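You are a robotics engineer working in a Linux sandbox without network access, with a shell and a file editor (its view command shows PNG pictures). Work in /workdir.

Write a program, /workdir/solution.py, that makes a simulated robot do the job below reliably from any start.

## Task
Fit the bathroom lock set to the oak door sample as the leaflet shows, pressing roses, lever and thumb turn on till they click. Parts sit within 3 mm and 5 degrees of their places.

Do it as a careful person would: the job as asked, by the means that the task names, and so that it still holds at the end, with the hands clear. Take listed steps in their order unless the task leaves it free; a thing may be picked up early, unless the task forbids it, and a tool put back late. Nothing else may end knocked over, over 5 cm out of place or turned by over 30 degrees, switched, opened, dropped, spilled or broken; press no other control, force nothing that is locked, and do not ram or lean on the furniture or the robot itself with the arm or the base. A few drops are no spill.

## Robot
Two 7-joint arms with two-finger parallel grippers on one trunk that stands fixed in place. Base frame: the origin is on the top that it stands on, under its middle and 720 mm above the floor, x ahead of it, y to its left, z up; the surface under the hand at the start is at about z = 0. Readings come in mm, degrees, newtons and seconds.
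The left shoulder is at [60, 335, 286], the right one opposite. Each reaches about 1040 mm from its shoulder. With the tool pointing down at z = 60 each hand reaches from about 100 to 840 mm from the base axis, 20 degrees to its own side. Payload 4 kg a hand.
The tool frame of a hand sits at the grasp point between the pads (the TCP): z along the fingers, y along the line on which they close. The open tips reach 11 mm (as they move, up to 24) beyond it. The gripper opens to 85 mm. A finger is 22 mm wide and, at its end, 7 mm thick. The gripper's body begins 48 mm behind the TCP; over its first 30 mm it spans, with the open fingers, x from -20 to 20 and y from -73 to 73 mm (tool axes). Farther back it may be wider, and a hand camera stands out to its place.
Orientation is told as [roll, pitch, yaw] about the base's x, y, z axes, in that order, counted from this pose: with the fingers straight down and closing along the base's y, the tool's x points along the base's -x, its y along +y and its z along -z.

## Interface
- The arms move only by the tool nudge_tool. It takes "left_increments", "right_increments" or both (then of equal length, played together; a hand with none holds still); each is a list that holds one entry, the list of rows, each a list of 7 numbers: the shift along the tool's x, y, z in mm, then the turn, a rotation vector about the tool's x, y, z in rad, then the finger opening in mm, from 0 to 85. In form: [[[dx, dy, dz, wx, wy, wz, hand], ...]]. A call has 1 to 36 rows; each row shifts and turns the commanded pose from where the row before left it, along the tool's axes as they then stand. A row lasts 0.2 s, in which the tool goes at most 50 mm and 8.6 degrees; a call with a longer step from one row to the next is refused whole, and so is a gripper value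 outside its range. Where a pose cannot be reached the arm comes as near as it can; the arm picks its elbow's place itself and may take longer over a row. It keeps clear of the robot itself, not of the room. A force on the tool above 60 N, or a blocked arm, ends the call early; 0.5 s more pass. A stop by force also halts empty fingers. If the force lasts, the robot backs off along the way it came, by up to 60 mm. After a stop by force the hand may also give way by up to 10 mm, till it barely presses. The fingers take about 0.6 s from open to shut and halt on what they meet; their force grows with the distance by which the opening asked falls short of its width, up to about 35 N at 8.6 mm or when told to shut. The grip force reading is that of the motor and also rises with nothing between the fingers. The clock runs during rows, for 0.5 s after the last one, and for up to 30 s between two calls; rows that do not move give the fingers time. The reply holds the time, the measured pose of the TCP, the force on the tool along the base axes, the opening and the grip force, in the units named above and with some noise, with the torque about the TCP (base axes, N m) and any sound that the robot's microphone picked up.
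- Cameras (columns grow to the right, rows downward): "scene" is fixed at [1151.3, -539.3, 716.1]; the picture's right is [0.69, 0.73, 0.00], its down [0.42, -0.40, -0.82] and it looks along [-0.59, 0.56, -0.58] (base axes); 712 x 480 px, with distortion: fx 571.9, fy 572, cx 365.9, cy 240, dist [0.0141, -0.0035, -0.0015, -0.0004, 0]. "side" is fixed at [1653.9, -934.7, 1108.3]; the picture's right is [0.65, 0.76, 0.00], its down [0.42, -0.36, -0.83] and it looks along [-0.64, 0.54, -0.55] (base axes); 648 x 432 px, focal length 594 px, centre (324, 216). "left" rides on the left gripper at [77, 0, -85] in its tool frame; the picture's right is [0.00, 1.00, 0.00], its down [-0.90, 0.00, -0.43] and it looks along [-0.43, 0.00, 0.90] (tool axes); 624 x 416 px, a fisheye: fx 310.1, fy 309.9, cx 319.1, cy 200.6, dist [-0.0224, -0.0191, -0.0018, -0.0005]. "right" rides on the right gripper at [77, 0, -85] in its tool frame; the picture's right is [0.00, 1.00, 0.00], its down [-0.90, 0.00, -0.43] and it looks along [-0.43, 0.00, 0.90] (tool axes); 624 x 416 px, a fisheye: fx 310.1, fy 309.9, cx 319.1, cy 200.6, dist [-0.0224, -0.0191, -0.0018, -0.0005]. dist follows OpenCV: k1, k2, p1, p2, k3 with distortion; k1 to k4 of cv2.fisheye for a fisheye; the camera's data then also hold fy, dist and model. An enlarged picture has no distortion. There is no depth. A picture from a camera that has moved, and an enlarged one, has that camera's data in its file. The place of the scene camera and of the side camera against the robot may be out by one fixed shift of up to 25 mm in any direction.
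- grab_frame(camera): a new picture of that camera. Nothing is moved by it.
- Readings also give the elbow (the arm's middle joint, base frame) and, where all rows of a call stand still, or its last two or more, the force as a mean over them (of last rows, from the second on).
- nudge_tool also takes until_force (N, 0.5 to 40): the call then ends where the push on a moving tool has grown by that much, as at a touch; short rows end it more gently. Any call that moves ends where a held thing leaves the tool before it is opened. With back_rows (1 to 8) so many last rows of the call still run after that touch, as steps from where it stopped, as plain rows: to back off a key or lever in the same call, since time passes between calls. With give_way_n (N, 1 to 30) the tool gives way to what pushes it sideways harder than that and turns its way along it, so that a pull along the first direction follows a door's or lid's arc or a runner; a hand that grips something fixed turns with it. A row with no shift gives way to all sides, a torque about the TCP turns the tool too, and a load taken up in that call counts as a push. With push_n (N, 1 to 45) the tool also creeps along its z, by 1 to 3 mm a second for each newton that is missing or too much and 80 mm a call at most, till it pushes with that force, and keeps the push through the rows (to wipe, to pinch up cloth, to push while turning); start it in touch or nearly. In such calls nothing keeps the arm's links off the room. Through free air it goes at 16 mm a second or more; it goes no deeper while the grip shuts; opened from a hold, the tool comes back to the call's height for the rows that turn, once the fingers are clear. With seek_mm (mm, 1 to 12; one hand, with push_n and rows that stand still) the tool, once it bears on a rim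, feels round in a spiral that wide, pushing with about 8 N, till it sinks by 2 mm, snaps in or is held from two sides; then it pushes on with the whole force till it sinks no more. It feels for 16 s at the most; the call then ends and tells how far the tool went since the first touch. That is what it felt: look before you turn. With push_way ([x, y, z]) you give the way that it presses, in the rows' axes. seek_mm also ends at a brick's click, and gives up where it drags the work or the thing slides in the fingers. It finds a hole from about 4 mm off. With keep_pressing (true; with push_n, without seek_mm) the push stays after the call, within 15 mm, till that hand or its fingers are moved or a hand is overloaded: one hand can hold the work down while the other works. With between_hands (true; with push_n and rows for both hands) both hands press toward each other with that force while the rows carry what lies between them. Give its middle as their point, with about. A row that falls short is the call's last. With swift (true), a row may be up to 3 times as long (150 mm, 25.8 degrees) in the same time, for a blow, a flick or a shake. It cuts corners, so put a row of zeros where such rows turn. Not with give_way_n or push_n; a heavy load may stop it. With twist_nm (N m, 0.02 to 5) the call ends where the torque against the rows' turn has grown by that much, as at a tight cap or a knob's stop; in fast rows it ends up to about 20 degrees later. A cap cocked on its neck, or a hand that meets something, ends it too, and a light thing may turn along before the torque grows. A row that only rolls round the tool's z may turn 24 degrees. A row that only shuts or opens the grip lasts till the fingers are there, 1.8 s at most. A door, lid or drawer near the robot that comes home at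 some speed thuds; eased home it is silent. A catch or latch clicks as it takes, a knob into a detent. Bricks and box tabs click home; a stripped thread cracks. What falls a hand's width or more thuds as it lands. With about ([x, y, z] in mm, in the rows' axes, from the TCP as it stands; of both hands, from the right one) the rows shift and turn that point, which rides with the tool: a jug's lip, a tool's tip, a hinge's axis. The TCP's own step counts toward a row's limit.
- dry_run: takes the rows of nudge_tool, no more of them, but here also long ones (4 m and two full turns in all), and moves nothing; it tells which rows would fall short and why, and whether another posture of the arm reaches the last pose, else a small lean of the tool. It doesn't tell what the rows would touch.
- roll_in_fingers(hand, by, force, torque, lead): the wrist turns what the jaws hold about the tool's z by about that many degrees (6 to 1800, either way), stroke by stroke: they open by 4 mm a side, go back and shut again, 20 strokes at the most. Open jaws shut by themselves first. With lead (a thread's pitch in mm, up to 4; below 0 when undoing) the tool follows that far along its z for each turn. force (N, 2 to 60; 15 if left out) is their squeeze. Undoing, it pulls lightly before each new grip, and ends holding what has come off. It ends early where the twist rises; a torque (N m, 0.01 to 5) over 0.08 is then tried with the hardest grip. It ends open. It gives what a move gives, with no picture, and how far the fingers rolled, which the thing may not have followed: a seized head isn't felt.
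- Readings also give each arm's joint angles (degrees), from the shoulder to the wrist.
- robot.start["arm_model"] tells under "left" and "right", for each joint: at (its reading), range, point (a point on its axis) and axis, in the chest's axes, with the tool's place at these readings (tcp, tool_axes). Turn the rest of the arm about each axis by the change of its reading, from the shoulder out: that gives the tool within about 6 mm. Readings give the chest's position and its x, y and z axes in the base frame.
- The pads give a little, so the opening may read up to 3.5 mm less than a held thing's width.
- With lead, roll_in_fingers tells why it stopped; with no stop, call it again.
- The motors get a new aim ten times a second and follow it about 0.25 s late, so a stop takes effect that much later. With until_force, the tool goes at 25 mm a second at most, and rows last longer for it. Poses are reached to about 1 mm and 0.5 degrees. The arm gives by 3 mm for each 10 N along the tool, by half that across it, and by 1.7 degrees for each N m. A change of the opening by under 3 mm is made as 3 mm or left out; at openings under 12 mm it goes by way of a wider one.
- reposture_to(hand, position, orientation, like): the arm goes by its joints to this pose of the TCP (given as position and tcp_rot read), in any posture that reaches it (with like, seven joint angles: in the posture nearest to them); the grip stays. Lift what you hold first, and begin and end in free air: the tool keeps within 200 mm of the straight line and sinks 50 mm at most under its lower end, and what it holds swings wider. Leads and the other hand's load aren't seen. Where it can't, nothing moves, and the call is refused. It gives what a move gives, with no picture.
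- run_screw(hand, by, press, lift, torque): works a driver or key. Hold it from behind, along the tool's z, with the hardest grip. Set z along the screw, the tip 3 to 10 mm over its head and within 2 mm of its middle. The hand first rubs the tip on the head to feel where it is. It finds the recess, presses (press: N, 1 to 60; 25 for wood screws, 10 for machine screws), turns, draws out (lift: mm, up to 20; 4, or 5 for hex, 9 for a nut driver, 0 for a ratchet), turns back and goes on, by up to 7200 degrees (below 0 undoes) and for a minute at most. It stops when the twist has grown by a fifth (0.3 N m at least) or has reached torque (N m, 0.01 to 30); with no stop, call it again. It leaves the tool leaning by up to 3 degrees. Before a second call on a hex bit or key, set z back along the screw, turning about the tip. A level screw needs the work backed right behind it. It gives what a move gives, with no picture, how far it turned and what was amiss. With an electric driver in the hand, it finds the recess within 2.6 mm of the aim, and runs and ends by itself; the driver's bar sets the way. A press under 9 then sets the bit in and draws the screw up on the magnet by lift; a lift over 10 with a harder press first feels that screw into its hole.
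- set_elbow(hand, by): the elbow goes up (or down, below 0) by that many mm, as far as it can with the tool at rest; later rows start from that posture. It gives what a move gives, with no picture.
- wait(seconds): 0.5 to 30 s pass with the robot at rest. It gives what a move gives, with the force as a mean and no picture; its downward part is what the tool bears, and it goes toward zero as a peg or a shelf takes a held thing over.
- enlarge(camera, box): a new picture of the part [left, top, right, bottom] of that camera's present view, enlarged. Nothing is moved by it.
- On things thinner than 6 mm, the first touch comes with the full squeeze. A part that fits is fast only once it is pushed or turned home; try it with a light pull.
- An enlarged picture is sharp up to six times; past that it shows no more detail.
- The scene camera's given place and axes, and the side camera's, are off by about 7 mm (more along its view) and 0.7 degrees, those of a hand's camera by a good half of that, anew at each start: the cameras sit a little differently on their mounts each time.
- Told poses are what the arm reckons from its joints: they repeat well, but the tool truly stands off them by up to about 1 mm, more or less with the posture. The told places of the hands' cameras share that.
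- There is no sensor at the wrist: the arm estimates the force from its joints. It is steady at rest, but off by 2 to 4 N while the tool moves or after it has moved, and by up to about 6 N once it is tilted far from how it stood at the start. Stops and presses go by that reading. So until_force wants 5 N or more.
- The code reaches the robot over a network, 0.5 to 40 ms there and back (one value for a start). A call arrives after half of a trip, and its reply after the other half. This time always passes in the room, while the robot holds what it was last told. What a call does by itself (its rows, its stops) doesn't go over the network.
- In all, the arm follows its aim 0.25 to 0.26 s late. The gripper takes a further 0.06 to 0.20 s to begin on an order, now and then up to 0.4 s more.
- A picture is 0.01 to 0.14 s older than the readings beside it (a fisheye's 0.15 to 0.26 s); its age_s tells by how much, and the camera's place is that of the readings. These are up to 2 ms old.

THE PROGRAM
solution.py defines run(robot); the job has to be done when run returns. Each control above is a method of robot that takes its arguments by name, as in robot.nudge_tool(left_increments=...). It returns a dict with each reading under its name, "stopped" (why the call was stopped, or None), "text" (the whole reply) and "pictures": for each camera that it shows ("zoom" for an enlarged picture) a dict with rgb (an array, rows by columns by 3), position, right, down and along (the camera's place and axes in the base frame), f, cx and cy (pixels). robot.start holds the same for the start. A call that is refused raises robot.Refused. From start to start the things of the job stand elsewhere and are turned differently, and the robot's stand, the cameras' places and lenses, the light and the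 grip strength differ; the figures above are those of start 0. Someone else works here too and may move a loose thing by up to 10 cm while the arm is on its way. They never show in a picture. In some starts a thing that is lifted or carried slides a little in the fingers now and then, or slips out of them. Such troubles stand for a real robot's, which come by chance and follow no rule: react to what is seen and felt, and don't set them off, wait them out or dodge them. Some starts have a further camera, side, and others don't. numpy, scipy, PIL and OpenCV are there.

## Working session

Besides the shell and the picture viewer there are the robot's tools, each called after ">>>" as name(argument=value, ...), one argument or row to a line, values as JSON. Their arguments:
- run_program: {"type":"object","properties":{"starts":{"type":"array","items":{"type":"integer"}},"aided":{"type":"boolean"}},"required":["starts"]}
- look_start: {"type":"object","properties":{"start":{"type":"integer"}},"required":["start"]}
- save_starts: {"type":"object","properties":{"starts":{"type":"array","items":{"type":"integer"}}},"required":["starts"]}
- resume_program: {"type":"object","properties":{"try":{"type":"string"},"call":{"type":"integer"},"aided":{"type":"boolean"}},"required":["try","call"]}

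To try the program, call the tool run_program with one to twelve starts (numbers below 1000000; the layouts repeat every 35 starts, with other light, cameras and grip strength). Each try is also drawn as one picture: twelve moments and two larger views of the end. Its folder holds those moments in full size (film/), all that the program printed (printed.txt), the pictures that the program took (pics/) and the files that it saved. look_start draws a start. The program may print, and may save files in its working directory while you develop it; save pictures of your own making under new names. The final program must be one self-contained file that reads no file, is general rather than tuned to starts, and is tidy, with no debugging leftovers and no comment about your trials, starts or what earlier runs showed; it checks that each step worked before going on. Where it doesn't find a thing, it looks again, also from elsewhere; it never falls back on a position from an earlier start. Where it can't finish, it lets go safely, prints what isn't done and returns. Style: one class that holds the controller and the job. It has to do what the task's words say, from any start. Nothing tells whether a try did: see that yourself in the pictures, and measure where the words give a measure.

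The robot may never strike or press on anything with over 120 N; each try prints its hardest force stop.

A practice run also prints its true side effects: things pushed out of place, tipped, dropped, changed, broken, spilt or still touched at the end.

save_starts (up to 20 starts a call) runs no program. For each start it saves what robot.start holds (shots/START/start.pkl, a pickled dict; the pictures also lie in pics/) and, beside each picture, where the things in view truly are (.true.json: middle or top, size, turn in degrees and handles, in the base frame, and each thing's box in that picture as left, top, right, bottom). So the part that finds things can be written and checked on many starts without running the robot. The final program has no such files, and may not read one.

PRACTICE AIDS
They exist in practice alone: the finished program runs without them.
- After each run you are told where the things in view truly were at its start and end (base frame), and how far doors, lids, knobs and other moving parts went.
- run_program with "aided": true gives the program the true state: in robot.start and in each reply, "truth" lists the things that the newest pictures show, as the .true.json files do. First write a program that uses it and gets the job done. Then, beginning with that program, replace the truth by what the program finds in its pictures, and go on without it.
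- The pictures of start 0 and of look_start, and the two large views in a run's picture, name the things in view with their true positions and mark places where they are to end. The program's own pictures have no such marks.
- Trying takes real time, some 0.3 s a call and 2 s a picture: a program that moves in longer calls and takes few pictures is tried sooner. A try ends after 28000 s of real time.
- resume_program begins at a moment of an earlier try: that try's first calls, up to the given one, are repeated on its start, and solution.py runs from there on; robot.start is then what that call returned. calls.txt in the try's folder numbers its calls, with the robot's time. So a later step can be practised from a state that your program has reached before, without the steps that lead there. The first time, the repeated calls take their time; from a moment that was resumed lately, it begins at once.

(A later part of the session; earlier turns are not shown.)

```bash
    def let_go(self, hand, opening=None):
        load = self.loads[hand]
        self.parts[load.name], self.loads[hand] = self.load_pose(hand), None
        self.jaws(hand, opening or load.width + RELEASE)

    def withdraw(self, hand, way):
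        """Goes back into free air from wherever the hand has got to."""
        goal = pose(way) @ self.tool(hand)
        reply = self.rows(hand, [goal], 20)
        self.aims[hand] = self.tool(hand)
        if reply['stopped']:
            raise Setback(f"the {hand} hand was stopped: {reply['stopped']}")

    def check_load(self, hand, views=None):
        """Sees how the part lies in the fingers now."""
        load, model = self.loads[hand], shape_of(self.loads[hand].name)
        if not self.holds(hand, load.width):
            raise Setback('it has slipped in the fingers')
        views = views or [self.photo(hand, moved(self.load_pose(hand), model.middle), model.radius + 15)]
        tool, pads = self.tool(hand), shift(z=tip_reach(load.width) - 6)
        best = -1.0, None
        for slide, swing in product((0, 5), (0, -10, 10, -22, 22)):
            start = shift(z=slide) @ turn(Y, swing) @ inv(pads) @ load.pose
            x, match = fit(model, views, lambda x, v: inv(v.camera) @ tool @ pads @ twist(x) @ start,
                           (4, 1.5, 4, 4, 7, 4), (4, 2, 1, 0.6))
            best = max(best, (match - 0.01 * (slide > 0 or swing != 0), pads @ twist(x) @ start), key=lambda found: found[0])
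        if best[0] < 0.2:
            raise Setback('it does not show in the fingers')
        load.pose = best[1]
        return best[0]

    def pick(self, name, plan):
        hand, model = plan.hand, shape_of(name)
        self.rest(OTHER[hand])
        self.travel(hand, plan.q, plan.tool @ shift(z=-LOOK_FROM))
        view = self.read(self.photo(hand, moved(self.parts[name], model.middle), model.radius + 25))
        part, match = fit_pose(model, [view], self.parts[name], (1.2, 1.2, 1.2, 1.5, 1.5, 1.5), (3, 1.5, 0.8), self.furniture())
        if match < 0.2:
            raise Setback('it is not where it was')
        tool = pose((part - self.parts[name])[:3] @ np.r_[model.middle, 1] * (1, 1, 0.5)) @ plan.tool
        self.jaws(hand, plan.opening)
        try:
            self.move(hand, tool @ shift(z=-35))
            if self.feel(hand, tool, TOUCH):
                if apart(self.tool(hand), tool)[0] > 3.5:
                    raise Setback('the fingers met something on the way to it')
                self.withdraw(hand, 1.3 * Z)
            self.grip(hand, name, part @ plan.symmetry, plan.grasp.width)
        except Setback:
            self.withdraw(hand, -LOOK_FROM * tool[:3, 2])
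            raise
        self.move(hand, *(shift(z=z) @ self.aims[hand] for z in (4, 12, LIFT)), step=20)
        self.check_load(hand)

    def hand_over(self, giver, options):
        taker, load = OTHER[giver], self.loads[giver]
        model = shape_of(load.name)
        self.jaws(taker, spread_for(options[0][2].width, 12))
        choice = self.meet(giver, np.array([load.pose @ s @ g.pose for _, s, g in options]), [o[0] for o in options], True)
        _, symmetry, grasp = options[choice]
        focus = moved(self.load_pose(giver), model.middle)
        views = [self.photo(hand, focus, model.radius + 15) for hand in (giver, taker)]
        views[1].slack = 1.5
        self.check_load(giver, views)
        part = fit_pose(model, views[1:], self.load_pose(giver), (1.5, 1.5, 1.5, 0.5, 0.5, 0.5), (2, 1, 0.6))[0]
        tool = part @ symmetry @ grasp.pose
        self.jaws(taker, spread_for(grasp.width, 6))
        try:
            self.move(taker, tool @ shift(z=-LOOK_FROM + 20), tool @ shift(z=-40))
            if self.feel(taker, tool, TOUCH) and apart(self.tool(taker), tool)[0] > 3:
                raise Setback('the second hand met something')
            self.grip(taker, load.name, part @ symmetry, grasp.width)
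        except Setback:
            self.withdraw(taker, -LOOK_FROM * tool[:3, 2])
            raise
        self.let_go(giver, load.width + 14)
        self.loads[taker].lean = DOWN
        self.withdraw(giver, -LOOK_FROM * self.tool(giver)[:3, 2])
        views = [self.photo(hand, focus, model.radius + 15) for hand in (taker, giver)]
        views[1].slack = 1.5
        self.check_load(taker, views)

    def find_lugs(self, hand):
        """Shows a rose's underside to the other hand's camera, to see how its lugs are turned."""
        other, load, rose = OTHER[hand], self.loads[hand], SHAPES['rose']
        to_tool = inv(self.mounts[other] @ self.fixes[other] @ turn(X, 8))
        centre = load.pose[:3, 3]
        sights = [unit(k * X - 0.8 * load.pose[:3, 2]) for k in (1, -1)]
        relatives = [frame(centre + 215 * s, -s, Y) @ turn(Z, a) @ to_tool for s in sights for a in range(0, 360, 45)]
        self.meet(hand, np.array(relatives), np.zeros(len(relatives)))
        self.check_load(hand)
        view = self.photo(other, self.load_pose(hand)[:3, 3], 40)
        part = fit_pose(rose, [view], self.load_pose(hand), (2.5, 2.5, 2.5, 1.5, 1.5, 0.01))[0]
        view.slack = 0.15
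        found = [(match, angle + x[0]) for angle in range(0, 180, 5) for x, match in [
            fit(rose.lugs, [view], lambda x, v: inv(v.camera) @ part @ turn(Z, angle + x[0]), [3], (1.2, 0.7, 0.5))]]
        match, angle = max(found)
        rival = max(m for m, a in found if abs((a - angle + 90) % 180 - 90) > 25)
        if match < 1.3 * rival:
            raise Setback('its lugs do not show')
        load.pose, load.turned = load.pose @ turn(Z, angle), True

    def put_down(self, hand):
        """Lays what the hand holds on a free part of the table."""
        load, model = self.loads[hand], shape_of(self.loads[hand].name)
        spots = moved(self.door, ground((-300, 300), (-300, -130), 0, 30).reshape(-1, 3))
        columns = [s for h in HANDS for s in self.column(h)]
        room = distance(self.furniture() + self.things() + columns, spots + 10 * Z) - model.radius
        spots = spots[np.argsort(norm(spots - (400, 0, 0), axis=1) - 6 * np.minimum(room, 60))[:8]]
        tools = []
        for spot, heading in product(spots, range(0, 360, 45)):
            tool = turn(Z, heading) @ pose(axes=load.lean[:3, :3])
            lowest = min(moved(tool @ load.pose, model.points)[:, 2].min(), moved(tool, hand_skin(round(load.width)))[:, 2].min())
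            tools.append(pose(spot - moved(tool @ load.pose, model.middle) * (1, 1, 0) - lowest * Z) @ tool)
        tools = np.array(tools)
        q, cost = self.ways_in(hand, shift(z=LIFT) @ tools, tools)
        cost[hand_gap(tools, load.width + RELEASE, self.furniture() + self.things() + columns) < 8] = np.inf
        best = cost.argmin()
        if not np.isfinite(cost[best]):
            raise Setback('there is no place to lay it down')
        self.rest(OTHER[hand])
        self.travel(hand, q[best], shift(z=LIFT) @ tools[best])
        self.move(hand, shift(z=25) @ tools[best])
        self.feel(hand, shift(z=-3) @ tools[best], TOUCH)
        self.let_go(hand)
        self.withdraw(hand, LIFT * Z)
E
cat > src/80_job.py <<'E'

    # ------------------------------------------------------------ fitting a held part

    def click(self):
        return 'snap' in self.sounds

    def align(self, hand, name):
        """Brings the part before its seat, by what the hand's camera sees of both. Gives the seat as seen."""
        model, load = shape_of(name), self.loads[hand]
        seat = self.door @ SEATS[name]
        for _ in range(4):
            self.move(hand, seat @ pose(-(model.depth + HOVER) * model.way) @ inv(load.pose), step=25)
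            before = self.load_pose(hand)
            mouth = moved(seat, model.nose - model.depth * model.way)
            view = self.photo(hand, (mouth + self.tool(hand)[:3, 3]) / 2, 85)
            self.check_load(hand, [view])
            view.screens += placed(self.load_pose(hand), model.solids)
            seat = self.sight_seat(name, view)
            hover = seat @ pose(-(model.depth + HOVER) * model.way)
            if max(apart(before, hover)[0] / 4, apart(before, hover)[1] / 3) < 1:
                return seat
        raise Setback('it does not stay in line with its seat')

    def sight_seat(self, name, view):
        """The seat by the door, and the parts on it, in this view."""
        roses = [n for n in self.fitted if n.endswith('rose')]
        sample_with_roses = SimpleNamespace(
            solids=DOOR.solids + [s for n in self.fitted for s in placed(SEATS[n], shape_of(n).solids)],
            edges=np.concatenate([DOOR.edges] + [SHAPES['rose'].edges + np.r_[SEATS[n][:3, 3], [0] * 10] for n in roses]),
            middle=SEATS[name][:3, 3])
        door, match = fit_pose(sample_with_roses, [view], self.door, (1, 1, 0.7, 0.15, 0.15, 0.3), (3, 1.5, 0.8, 0.6))
        return (door if match > 0.2 else self.door) @ SEATS[name]

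    def seek(self, hand, way):
        """Lets the tool feel its way in from a rim."""
        self.call('nudge_tool', **{hand + '_increments': [[[0.0] * 6 + [float(self.openings[hand])]] * 3]},
                  push_n=9, seek_mm=4, push_way=(way @ self.tool(hand)[:3, :3]).tolist())
        self.aims[hand] = self.tool(hand)

    def slide_in(self, hand, goal, way, play):
        """Moves along the way to the goal, feeling past rims. Tells how far it stays short."""
        def left():
            return (goal - self.tool(hand))[:3, 3] @ way

        for _ in range(3):
            line = pose((left() + play / 2) * way) @ self.aims[hand]
            if not self.feel(hand, line, TOUCH) or left() < play or self.click():
                break
            before = left()
            self.seek(hand, way)
            if left() < play or left() > before - 1.5 or self.click():
                break
        return left()

    def press(self, hand, way, forces):
        """Presses ever harder until there is a click."""
        for force in forces:
            if not self.click():
                self.feel(hand, pose((0.4 * force + 5) * way) @ self.aims[hand], force, 1.5)

    def insert(self, hand, q, symmetry):
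        load = self.loads[hand]
        name, model = load.name, shape_of(load.name)
        load.pose = load.pose @ symmetry
        way = self.door[:3, :3] @ model.way
        self.rest(OTHER[hand])
        self.travel(hand, q, shift(z=STANDOFF) @ self.door @ SEATS[name] @ pose(-(model.depth + HOVER) * model.way) @ inv(load.pose))
        self.check_load(hand)
        seat = self.align(hand, name)
        grip = inv(load.pose)
        short = self.let_go_at(name, grip, load.width)
        self.sounds.clear()
        try:
            self.move(hand, seat @ pose(-(model.depth + 4) * model.way) @ grip, step=25)
            left = self.slide_in(hand, seat @ pose(-short * model.way) @ grip, way, 3.0 if name in CLICKING else 1.5)
            if left > 3.5 and not self.click():
                raise Setback(f'it stops {left:.0f} mm short')
        except Setback:
            self.withdraw(hand, -((self.load_pose(hand) - seat)[:3, 3] @ way + model.depth + HOVER) * way)
            self.withdraw(hand, STANDOFF * Z)
            raise
        if name in CLICKING:
            self.press(hand, way, (12, 20, 28))
            self.clicked[name] = self.click()
        self.let_go(hand)
        self.withdraw(hand, STANDOFF * Z)
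        self.push(hand, name)

    # ------------------------------------------------------------ pushing a part home with the fingertips

    def offset(self, name):
        """How far the part is short of its seat, how far beside the way there, and how far turned."""
        model, found = shape_of(name), []
        for symmetry in model.symmetries:
            off = untwist(inv(self.door @ SEATS[name]) @ self.parts[name] @ symmetry)
            off[5] *= not name.endswith('rose')
            short = -off[:3] @ model.way
            found.append((short, norm(off[:3] + short * model.way), norm(off[3:])))
        return min(found, key=lambda entry: entry[2])

    def started(self, name):
        """Whether the part is so far in that a push takes it home."""
        short, beside, turned = self.offset(name)
        return short < (48 if name in TUBES else 4) and beside < 4.5 and turned < 12

    def push(self, hand, name):
        if name in SPINDLE_RACK or self.clicked.get(name):
            return
        model, seat = shape_of(name), self.door @ SEATS[name]
        way, short = self.door[:3, :3] @ model.way, self.offset(name)[0]
        gap, tips, forces = model.pushed
        ends = np.array([seat @ frame(tips, -Z, k * X) @ shift(z=-tip_reach(max(gap, 2))) for k in (1, -1)])
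        befores = pose(-(short + 8) * way) @ ends
        aboves = shift(z=STANDOFF) @ befores
        q, cost = self.ways_in(hand, aboves, befores, ends)
        best = cost.argmin()
        if not np.isfinite(cost[best]):
            raise Setback('the hand cannot get behind it')
        self.travel(hand, q[best], aboves[best])
        self.jaws(hand, gap)
        self.sounds.clear()
        try:
            self.move(hand, shift(z=28) @ befores[best])
            if self.feel(hand, befores[best], TOUCH):
                raise Setback('the fingers met something before it')
            self.feel(hand, pose(4 * way) @ ends[best], TOUCH)
            self.press(hand, way, forces)
            self.clicked[name] = self.click()
        finally:
            self.withdraw(hand, -8 * way)
            self.withdraw(hand, STANDOFF * Z)
        self.parts[name] = seat

    # ------------------------------------------------------------ the job

    def holder(self, name):
        return next((hand for hand, load in self.loads.items() if load and load.name == name), None)

    def fetch(self, name):
        self.locate(name)
        if self.started(name):
            return
        plan = self.plan_pick(name)
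        if plan is None:
            return self.make_room(name, moved(self.parts[name], shape_of(name).middle))
        self.pick(name, plan)

    def make_room(self, name, point):
        """Moves away the loose part nearest to the point."""
        others = {n: distance(placed(m, shape_of(n).solids), point) for n, m in self.parts.items() if n not in (name, *self.fitted)}
        nearest = min(others, key=others.get, default=None)
        if nearest is None or others[nearest] > 90:
            raise Setback('the fingers cannot get at it')
        self.locate(nearest)
        plan = self.plan_pick(nearest, to_fit=False)
        if plan is None:
            raise Setback(f'the {nearest} is in the way')
        self.pick(nearest, plan)
        self.put_down(plan.hand)

    def bring(self, hand):
        """Takes a held part one step on: to its seat if the grip suits, or else into a better grip."""
        load = self.loads[hand]
        model = shape_of(load.name)
        grips = np.array([inv(load.pose @ symmetry) for symmetry in model.symmetries])
        suits = np.array([suits_fitting(load.name, grip) for grip in grips])
        if suits.any() and load.name.endswith('rose') and not load.turned:
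            return self.find_lugs(hand)
        if suits.any():
            q, cost = self.seatings(hand, load.name, grips, load.width)
            cost = np.where(suits, cost + 0.5 * (np.arange(len(cost)) > 0), np.inf)
            if np.isfinite(cost.min()):
                return self.insert(hand, q[cost.argmin()], model.symmetries[cost.argmin()])
        options = takeovers(load.name, grips[0], load.width)[:8]
        if options:
            later = self.seatings(OTHER[hand], load.name, np.array([g.pose for _, _, g in options]), options[0][2].width)[1]
            options = [(cost + more, s, g) for (cost, s, g), more in zip(options, later) if np.isfinite(more)]
        if options:
            return self.hand_over(hand, options)
        self.put_down(hand)

    def recover(self):
        """After a setback: forgets what has left the fingers, and takes both hands out of the way."""
        for hand, load in self.loads.items():
            if load and self.gap(hand) < 2:
                self.loads[hand] = None
                self.parts.pop(load.name, None)
        for hand in sorted(HANDS, key=lambda h: self.loads[h] is not None):
            if not self.loads[hand]:
                self.rest(hand)

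    def fit_part(self, name):
        setbacks = 0
        for _ in range(24):
            try:
                if self.holder(name):
                    self.bring(self.holder(name))
                elif name not in self.parts:
                    self.examine(name) or self.survey(name)
                elif not self.started(name):
                    self.fetch(name)
                elif self.examine(name) and self.seated(name):
                    return self.fitted.append(name)
                elif name in self.parts and self.started(name):
                    self.clicked[name] = False
                    self.push(self.nearest_hand(self.parts[name][:3, 3]), name)
            except Setback as setback:
                print(f'{name}: {setback}')
                setbacks += 1
                if setbacks > 7:
                    break
                self.recover()
        raise Setback(f'the {name} could not be fitted')

    def seated(self, name):
        short, beside, turned = self.offset(name)
        return abs(short) < 1.6 and beside < 2.6 and turned < (8 if name in SPINDLE_RACK else 4.5) and (
            name not in CLICKING or self.clicked.get(name, False))

    def work(self):
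        try:
            self.get_bearings()
            for name in SEATS:
                self.fit_part(name)
        except Setback as setback:
            print(setback)
        for hand in HANDS:
            try:
                if self.loads[hand]:
                    self.put_down(hand)
                if self.door is not None:
                    self.rest(hand)
            except Setback as setback:
                print(setback)
        undone = [name for name in SEATS if name not in self.fitted]
        print('Not fitted: ' + ', '.join(undone) if undone else 'The lock set is fitted.')


def run(robot):
    LockFitter(robot).work()
E
cat > src/65_parts.py <<'E'

    def get_bearings(self):
        """Finds the door sample, how the cameras sit, the leaflet's stand and the parts."""
        views = [self.find_door()]
        for hand, margin in (('right', 30), ('left', 22)):
            self.margin = margin
            self.calibrate(hand, views)
        self.parts = {name: self.door @ m for name, m in SPINDLE_RACK.items()}
        self.rest('left')
        scene = self.photo('scene', moved(self.door, (80, 60, 40)), 560)
        x, match = fit(STATION, [scene], lambda x, v: inv(v.camera @ twist(x)) @ self.door,
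                       (18, 18, 18, 0.7, 0.7, 0.7), (40, 25, 12, 6, 3, 2))
        self.fixes['scene'], scene.camera = twist(x), scene.camera @ twist(x)
        self.scene_agrees = match > 0.33
        leaflet, match = find_leaflet(views[:1] + [scene] * self.scene_agrees, self.door)
        self.leaflet = leaflet if match > 0.22 else None
        self.survey(next(iter(SEATS)))

    def read(self, view):
        return read_metal(view, self.door, self.furniture())

    def nearest_hand(self, point):
        return min(HANDS, key=lambda hand: norm(point - self.chains[hand].points[1]))

    def survey(self, wanted):
        """Looks over the whole worktop for the loose parts."""
        spots = moved(self.door, SURVEY + self.random.normal(0, (25, 25, 0), np.shape(SURVEY)) * (self.surveys > 0))
        leans = ((0, 15, 30, 42), (30, 42), (20, 50))[self.surveys % 3]
        self.surveys += 1
        views = []
        for hand in HANDS:
            self.rest(OTHER[hand])
            for spot in spots:
                if self.nearest_hand(spot) == hand:
                    with suppress(Setback):
                        views.append(self.read(self.look(hand, spot, 240, (380, 430), leans)))
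        if self.scene_agrees:
            self.rest(HANDS[-1])
            views.append(self.read(self.photo('scene', moved(self.door, (20, 0, 20)), 520)))
        loose = [n for n in SEATS if n not in self.fitted and not (n in SPINDLE_RACK and n in self.parts)]
        known = {n: m for n, m in self.parts.items() if n not in loose}
        self.parts = {**known, **identify(loose, known, views, self.door, self.furniture(), self.random, self.surveys > 1)}
        if wanted not in self.parts:
            raise Setback('it is nowhere to be seen')

    def close_views(self, point, radius, without=(), hand=None):
        """Two looks at the point from different sides."""
        first = hand or self.nearest_hand(point)
        for hand in (first, OTHER[first]):
            views = []
            with suppress(Setback):
                self.rest(OTHER[hand])
                for leans in ((0, 15, 30, 45), (30, 45)):
                    views.append(self.read(self.look(hand, point, radius, (230, 280), leans, earlier=views, without=without)))
                return views
        raise Setback('neither hand can get a look at it')

    def locate(self, name):
        """Finds from close by exactly how a loose part lies."""
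        model, guess = shape_of(name), self.parts[name]
        middle = moved(guess, model.middle)
        views = self.close_views(middle, model.radius + 40, [name])
        found = [settle(model, views, guess, self.furniture())]
        if name not in SPINDLE_RACK or found[0][0] < SURE:
            spots = middle * (1, 1, 0) + floor_at(self.door, middle) * Z + self.random.normal(0, (12, 12, 0), (50, 3))
            lean = 180 if guess[2, 2] < 0.85 else model.lean
            found.append(search(model, views, spots, self.random, self.furniture(), lean))
        score, self.parts[name] = max(found, key=lambda entry: entry[0])
        if score < (0.3 if name in SPINDLE_RACK else SURE):
            del self.parts[name]
            raise Setback('it is no longer where it was')

    def examine(self, name):
        """Looks at the part's seat, and tells whether the part is in it or on the way in."""
        model, seat = shape_of(name), self.door @ SEATS[name]
        point = moved(seat, -6 * Y if name in TUBES else model.middle * (0, 0.4, 0))
        point[2] = point[2] if name in TUBES else ROSE_TOP + 8
        views = self.close_views(point, 85, [name], min(HANDS, key=lambda h: norm(self.tool(h)[:3, 3] - point)))
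        screens = self.furniture() + [s for n in self.fitted for s in placed(self.parts[n], shape_of(n).solids)]
        found = [fit_pose(model, views, seat @ pose(-short * model.way), (2, 2, 2, 2, 2, 3), (2.5, 1.2, 0.7), screens)
                 for short in np.arange(0, min(model.depth, 50), 4)]
        part, match = max(found, key=lambda entry: entry[1])
        if match < 0.27:
            self.parts.pop(name, None)
            return False
        self.parts[name] = part
        return True
E
python3 - <<'E'
exec(open('dev/sub.py').read())
sub('src/10_geom.py',"from functools","from contextlib import suppress\nfrom functools")
f='src/20_models.py'
sub(f,"    return shape(solids, edges, colour=colour, lean=25)","""    return shape(solids, edges, colour=colour, lean=25, way=Y, depth=73, nose=73 * Y, symmetries=[np.eye(4), turn(Y, 180)],
                 pushed=(24, (0, -11, -6), (12,)))""")
sub(f,"    return shape([bar], [edges_of(bar, 0.8)], colour=colour, lean=180)","""    symmetries = [flip @ turn(Z, a) for flip in (np.eye(4), shift(z=length) @ turn(X, 180)) for a in range(0, 360, 90)]
    return shape([bar], [edges_of(bar, 0.8)], colour=colour, lean=180, way=-Z, depth=54, nose=0 * Z, symmetries=symmetries)""")
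sub(f,"faces, colour='steel', lean=30)","""faces, colour='steel', lean=30, way=-Z, depth=28, nose=0 * Z,
                 symmetries=HALF_TURN, pushed=(28, (0, 0, 9), FIRM))""")
sub(f,"Y, 9, True, 1.0)], colour='steel', lean=180)","""Y, 9, True, 1.0)], colour='steel', lean=180,
                 way=-Z, depth=22, nose=0 * Z, symmetries=[np.eye(4)], pushed=(0, (0, 4, 49.5), FIRM))""")
sub(f,"[edges_of(wing, 0.6)], colour='steel', lean=180)","""[edges_of(wing, 0.6)], colour='steel', lean=180,
                 way=-Z, depth=14, nose=0 * Z, symmetries=HALF_TURN, pushed=(0, (0, 0, 33), FIRM))""")
sub(f,"LUG_X = -45.0, 40.0, 19.0\n","LUG_X = -45.0, 40.0, 19.0\nHALF_TURN = [np.eye(4), turn(Z, 180)]\nFIRM = (20, 30, 40)\n")
sub(f,"\n\ndef shape_of(","""SEATS = {'latch': shift(LATCH_X, 0, MORTISE_Z), 'bolt': shift(BOLT_X, 0, MORTISE_Z),
         'thick spindle': shift(LATCH_X, BACKSET, 12), 'thin spindle': shift(BOLT_X, BACKSET, 12),
         'first rose': shift(LATCH_X, BACKSET, DOOR_TOP), 'second rose': shift(BOLT_X, BACKSET, DOOR_TOP),
         'lever': shift(LATCH_X, BACKSET, 70), 'thumb turn': shift(BOLT_X, BACKSET, 70)}
TUBES, CLICKING = ('latch', 'bolt'), ('first rose', 'second rose', 'lever', 'thumb turn')


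def shape_of(""")
sub(f,"LEAFLET_ZONE =","TABLE = box((-2000, 2000), (-2000, 2000), (-100, 0))\nLEAFLET_ZONE =")
f='src/50_robot.py'
sub(f,"CLUTTER = 45.0\n","""CLUTTER, LIFT, LOOK_FROM, STANDOFF, HOVER, RELEASE = 45.0, 100.0, 100.0, 55.0, 10.0, 12.0
TOUCH = 7.0
SURVEY = np.array([(-280, -90, 10), (-260, 160, 10), (20, 190, 10), (20, -130, 10), (310, -110, 10), (330, 70, 10)])
""")
sub(f,"self.parts, self.fitted = {}, []","self.scene_agrees, self.surveys = False, 0\n        self.parts, self.fitted, self.clicked = {}, [], {}")
cut(f,"    def hand_solids","    def arm_solids","""    def column(self, hand):
        shoulder = self.chains[hand].points[1]
        return [rod(shoulder * (1, 1, 0), shoulder + ARM_RADIUS * Z, ARM_RADIUS + 5)]

""")
sub('src/60_look.py',"(placed(self.tool(h), fingers(round(self.gap(h)))) if h == camera else self.arm_solids(h))]",
"(placed(self.tool(h), fingers(round(self.gap(h)))) + self.column(h) if h == camera else self.arm_solids(h, bare=True))]")
sub(f,"def arm_solids(self, hand, q=None):","def arm_solids(self, hand, q=None, bare=False):")
sub(f,"shape_of(load.name).solids) if load else []\n","shape_of(load.name).solids) if load and not bare else []\n")
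f='src/40_parts.py'
sub(f,"def read_metal(","""SURE = 0.47


def floor_at(door, points):
    \"\"\"The height of what a part lies on there, the low boards aside.\"\"\"
    return DOOR_TOP * (distance(DOOR.solids, moved(inv(door), points) * (1, 1, 0) + 40 * Z) < 0)


def read_metal(""")
sub(f,"""    spots = eye + sights * (eye[2] - 6) / np.maximum(-sights[:, 2:], 1e-3)
""","""    spots, above = (eye + sights * (eye[2] - z) / np.maximum(-sights[:, 2:], 1e-3) for z in (6, DOOR_TOP + 9))
    on_door = floor_at(door, above) > 0
    spots[on_door] = above[on_door]
""")
sub(f,"known = distance([WORKTOP], local) < 0","known = (distance([WORKTOP], local) < 0) | on_door")
sub(f,"near_board = (to_board < 16) |","near_board = (to_board < 16) | on_door |")
sub(f,"""    best = np.zeros(grid.shape[:2], np.float32)
""","""    grid[..., 2] = floor_at(door, grid)
    best = np.zeros(grid.shape[:2], np.float32)
""")
sub(f,"""    lowest = (poses[:, 2, :3] @ model.points[::5].T).min(1) + poses[:, 2, 3]
    return total / len(views) - 0.01 * np.maximum(np.abs(lowest - 9) - 10, 0)
""","""    lowest = (poses[:, 2, :3] @ model.points[::5].T).min(1) + poses[:, 2, 3]
    return total / len(views) - 0.01 * np.maximum(np.minimum(np.abs(lowest - 9), np.abs(lowest - 9 - DOOR_TOP)) - 10, 0)
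""")
sub(f,"middles[:, 2] = random.uniform(0, 14, count) -","middles[:, 2] += random.uniform(0, 14, count) -")
open(f,'a').write('''

def clearest(views, point, count=3):
    """The views that show the surroundings of the point best."""
    ring, worth = point + 25 * np.array([X, -X, Y, -Y, 0 * Z]), []
    for view in views:
        uv = project(view, ring)
        seen = sample(view.metal['steel'], uv[None])[0].sum(1) * within(view, uv, 20)
        worth.append(seen.mean() * min(1.3, view.f / norm(point - view.camera[:3, 3])))
    return [views[k] for k in np.argsort(worth)[::-1][:count] if worth[k] > 0.2]


def identify(names, known, views, door, furniture, random, tumbled):
    """Poses for the named parts. Distinctive shapes go first; each takes the patches that it explains."""
    patches = {colour: metal_spots(views, door, colour) for colour in ('steel', 'brass')}
    found, tried = dict(known), {}
    for name in sorted(names, key=lambda n: (n in SPINDLE_RACK, n == 'thumb turn', n == 'lever', n == 'latch')):
        model, best = shape_of(name), (SURE - 0.2 * (name in SPINDLE_RACK), None)
        taken = [s for n, m in found.items() for s in placed(m, shape_of(n).solids)]
        for k, patch in enumerate(patches[model.colour]):
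            patch = patch[np.min([distance(taken, patch + z * Z) for z in (10, 25, 45)], 0) > 10]
            seen_by = clearest(views, patch.mean(0) + 15 * Z) if len(patch) > len(model.points) / 18 else None
            if not seen_by:
                continue
            key = id(model), k, len(patch)
            if key not in tried:
                leans = {model.lean, 180 if tumbled else model.lean}
                score, m = max((search(model, seen_by, patch, random, furniture, lean, 4) for lean in leans), key=lambda entry: entry[0])
                covered = np.min([distance(placed(m, model.solids), patch + z * Z) for z in (10, 25)], 0) < 12
                tried[key] = score - 0.15 * (1 - covered.mean()), m
            best = max(best, tried[key], key=lambda entry: entry[0])
        if best[1] is not None:
            found[name] = best[1]
    return found
''')
open('src/45_grasps.py','a').write('''

def suits_fitting(name, grip):
    """Whether a grip, as it has turned out, is near enough to one that serves to fit the part."""
    round_part = name.endswith('rose')
    for g in grasps_of(name):
        tips = [m @ shift(z=tip_reach(g.width)) for m in (g.pose, grip)]
        if g.fits and norm((tips[0] - tips[1])[:3, 3]) < 6.5 and apart(*tips)[1] < 14 + 3 * round_part:
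            return True
    return False
''')
sub('src/45_grasps.py',"yield from pinches((0, 0, length - 7), -Z, X, width, 6.5, (0, 12, 24), 0, 24)","for closing in (X, Y):\n        yield from pinches((0, 0, length - 7), -Z, closing, width, 6.5, (0, 12, 24), 0, 24)")
E
cat > dev/t5.py <<'E'
exec(open('/workdir/dev/dv.py').read());exec(open('dev/fake.py').read())
rnd=np.random.default_rng(0)
for st in map(int,sys.argv[1:]):
    D=data(st);F=furn(D);t0=time.time();s=LockFitter(Fake(st))
    for v in D.survey: v.screens+=s.column(v.name)
    V=[read_metal(v,D.door,F) for v in D.survey+[D.scene]]
    known={n:D.door@m for n,m in SPINDLE_RACK.items()}
    P=identify([n for n in SEATS if n not in known],known,V,D.door,F,rnd,False);out='';t1=time.time();Q={}
    for n,m in P.items():
        sh=shape_of(n);c=moved(m,sh.middle);t=min((t for t in D.truth if t['name'] in KIND and SHAPES[KIND[t['name']]] is sh),key=lambda t:norm(c-t['centre']))
        vs=min(D.close,key=lambda x:norm(x[1]-c))[2][:2]
        for v in vs: v.screens=v.screens+s.column(v.name)
        s.door,s.leaflet,s.parts=D.door,D.leaflet,{n:m};s.close_views=lambda *a:[s.read(v) for v in vs]
        try: s.locate(n);Q[n]=s.parts[n]
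        except Setback as e: out+=' LOST'
        out+=' %s %.0f/%.1f(%.2f)'%(n[:7],norm(c-t['centre']),norm(err(t,Q.get(n,m))[0]),settle(sh,vs,Q.get(n,m),F)[0])
    print(st,len(P),out,'%.0fs %.0fs'%(t1-t0,time.time()-t1));pickle.dump((D.door,D.leaflet,Q),open(f'dev/lay{st}.pkl','wb'))
E
export OMP_NUM_THREADS=1 OPENBLAS_NUM_THREADS=1; (python3 dev/t5.py 19 3 5 0 8 24 22 > /tmp/a.txt 2>&1 &  python3 dev/t5.py 11 12 26 2 30 14 > /tmp/b.txt 2>&1; wait); cat /tmp/a.txt /tmp/b.txt
```

```text
19 8  thick s 1/23.5(0.52) thin sp 1/0.6(0.55) bolt 1/0.6(0.90) first r 1/0.7(0.92) second  2/0.9(0.93) latch 2/1.0(0.78) lever 2/1.4(0.76) thumb t 2/1.4(0.78) 30s 21s
3 8  thick s 1/14.3(0.36) thin sp 1/18.4(0.48) bolt 2/0.5(0.84) first r 3/0.2(0.85) second  1/1.2(0.83) latch 2/1.2(0.77) lever 2/2.1(0.66) thumb t 1/0.6(0.64) 28s 19s
5 7  thick s 1/1.8(0.49) thin sp 1/1.8(0.60) bolt 2/1.5(0.91) first r 1/1.2(0.90) second  1/0.6(0.90) latch 1/1.0(0.79) thumb t 1/1.1(0.82) 31s 14s
0 8  thick s 1/8.2(0.44) thin sp 1/1.5(0.55) bolt 1/0.8(0.94) first r 3/1.8(0.95) second  1/0.8(0.88) latch 2/1.7(0.75) lever 4/1.8(0.76) thumb t 2/1.4(0.78) 31s 18s
8 8  thick s 0/0.6(0.45) thin sp 0/1.9(0.52) bolt 1/0.4(0.85) first r 1/1.0(0.94) second  1/0.5(0.95) latch 1/1.5(0.84) lever 1/1.0(0.79) thumb t 1/1.1(0.68) 26s 19s
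24 8  thick s 0/1.0(0.51) thin sp 0/1.3(0.50) bolt 2/1.3(0.90) first r 2/1.2(0.88) second  1/1.2(0.82) latch 1/0.4(0.78) lever 4/2.1(0.67) thumb t 2/1.4(0.79) 30s 19s
22 8  thick s 1/1.4(0.43) thin sp 1/1.3(0.51) bolt 1/1.1(0.90) first r 3/1.8(0.85) second  1/0.8(0.91) latch 1/1.5(0.76) lever 6/2.3(0.81) thumb t 1/1.6(0.80) 35s 17s
11 8  thick s 1/1.7(0.50) thin sp 1/0.6(0.58) bolt 1/0.8(0.94) first r 1/1.3(0.75) second  1/1.2(0.78) latch 1/1.5(0.71) lever 1/1.6(0.61) thumb t 1/1.4(0.63) 30s 21s
12 8  thick s 1/0.6(0.48) thin sp 1/1.0(0.57) bolt 2/1.6(0.81) first r 2/1.9(0.79) second  2/2.2(0.83) latch 1/1.4(0.71) lever 8/2.3(0.59) thumb t 2/1.5(0.62) 33s 16s
26 8  thick s 1/9.0(0.44) thin sp 1/2.3(0.58) bolt 3/1.5(0.86) first r 1/0.3(0.89) second  2/1.0(0.84) latch 2/2.0(0.70) lever 1/1.2(0.72) thumb t 1/0.6(0.75) 24s 18s
2 8  thick s 1/1.4(0.48) thin sp 1/1.7(0.57) bolt 1/1.0(0.86) first r 1/0.9(0.94) second  1/0.2(0.88) latch 1/0.9(0.83) lever 3/1.5(0.80) thumb t 1/0.6(0.77) 23s 17s
30 8  thick s 1/0.8(0.46) thin sp 1/1.5(0.61) bolt 2/1.0(0.91) first r 1/0.9(0.91) second  2/1.6(0.88) latch 2/1.3(0.72) lever 3/1.9(0.66) thumb t 1/1.1(0.73) 27s 18s
14 7  thick s 0/14.0(0.50) thin sp 0/1.7(0.58) bolt 1/1.5(0.92) first r 1/0.4(0.91) latch 1/0.8(0.70) lever 7/1.0(0.75) thumb t 1/0.7(0.73) 45s 17s
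```

```bash
cd /workdir; ls; ls dev src; wc -l src/*; cat build.sh
```

```text
build.sh
dev
mont.py
pics
runs
shots
solution.py
src
start0
v
dev:
all.py
base.py
collect.py
dv.py
e1.py
e2.py
e3.py
e4.py
e5.py
e5b.py
e6.py
e6b.py
e7.py
e8.py
fake.py
fix0.pkl
fix1.pkl
h0.py
kin0.py
lay0.pkl
lay11.pkl
lay12.pkl
lay14.pkl
lay19.pkl
lay2.pkl
lay22.pkl
lay24.pkl
lay26.pkl
lay3.pkl
lay30.pkl
lay5.pkl
lay8.pkl
m1.py
m2.py
m3.py
sub.py
t.py
t2.py
t3.py
t4.py
t5.py
tri.py

src:
10_geom.py
20_models.py
25_kin.py
30_vision.py
35_find.py
40_parts.py
45_grasps.py
50_robot.py
60_look.py
65_parts.py
70_handle.py
80_job.py
  233 src/10_geom.py
  166 src/20_models.py
  101 src/25_kin.py
  125 src/30_vision.py
   81 src/35_find.py
  207 src/40_parts.py
  110 src/45_grasps.py
  227 src/50_robot.py
   93 src/60_look.py
   87 src/65_parts.py
  246 src/70_handle.py
  240 src/80_job.py
 1916 total
#!/bin/sh
cat /workdir/src/*.py "$@" > /workdir/solution.py
```

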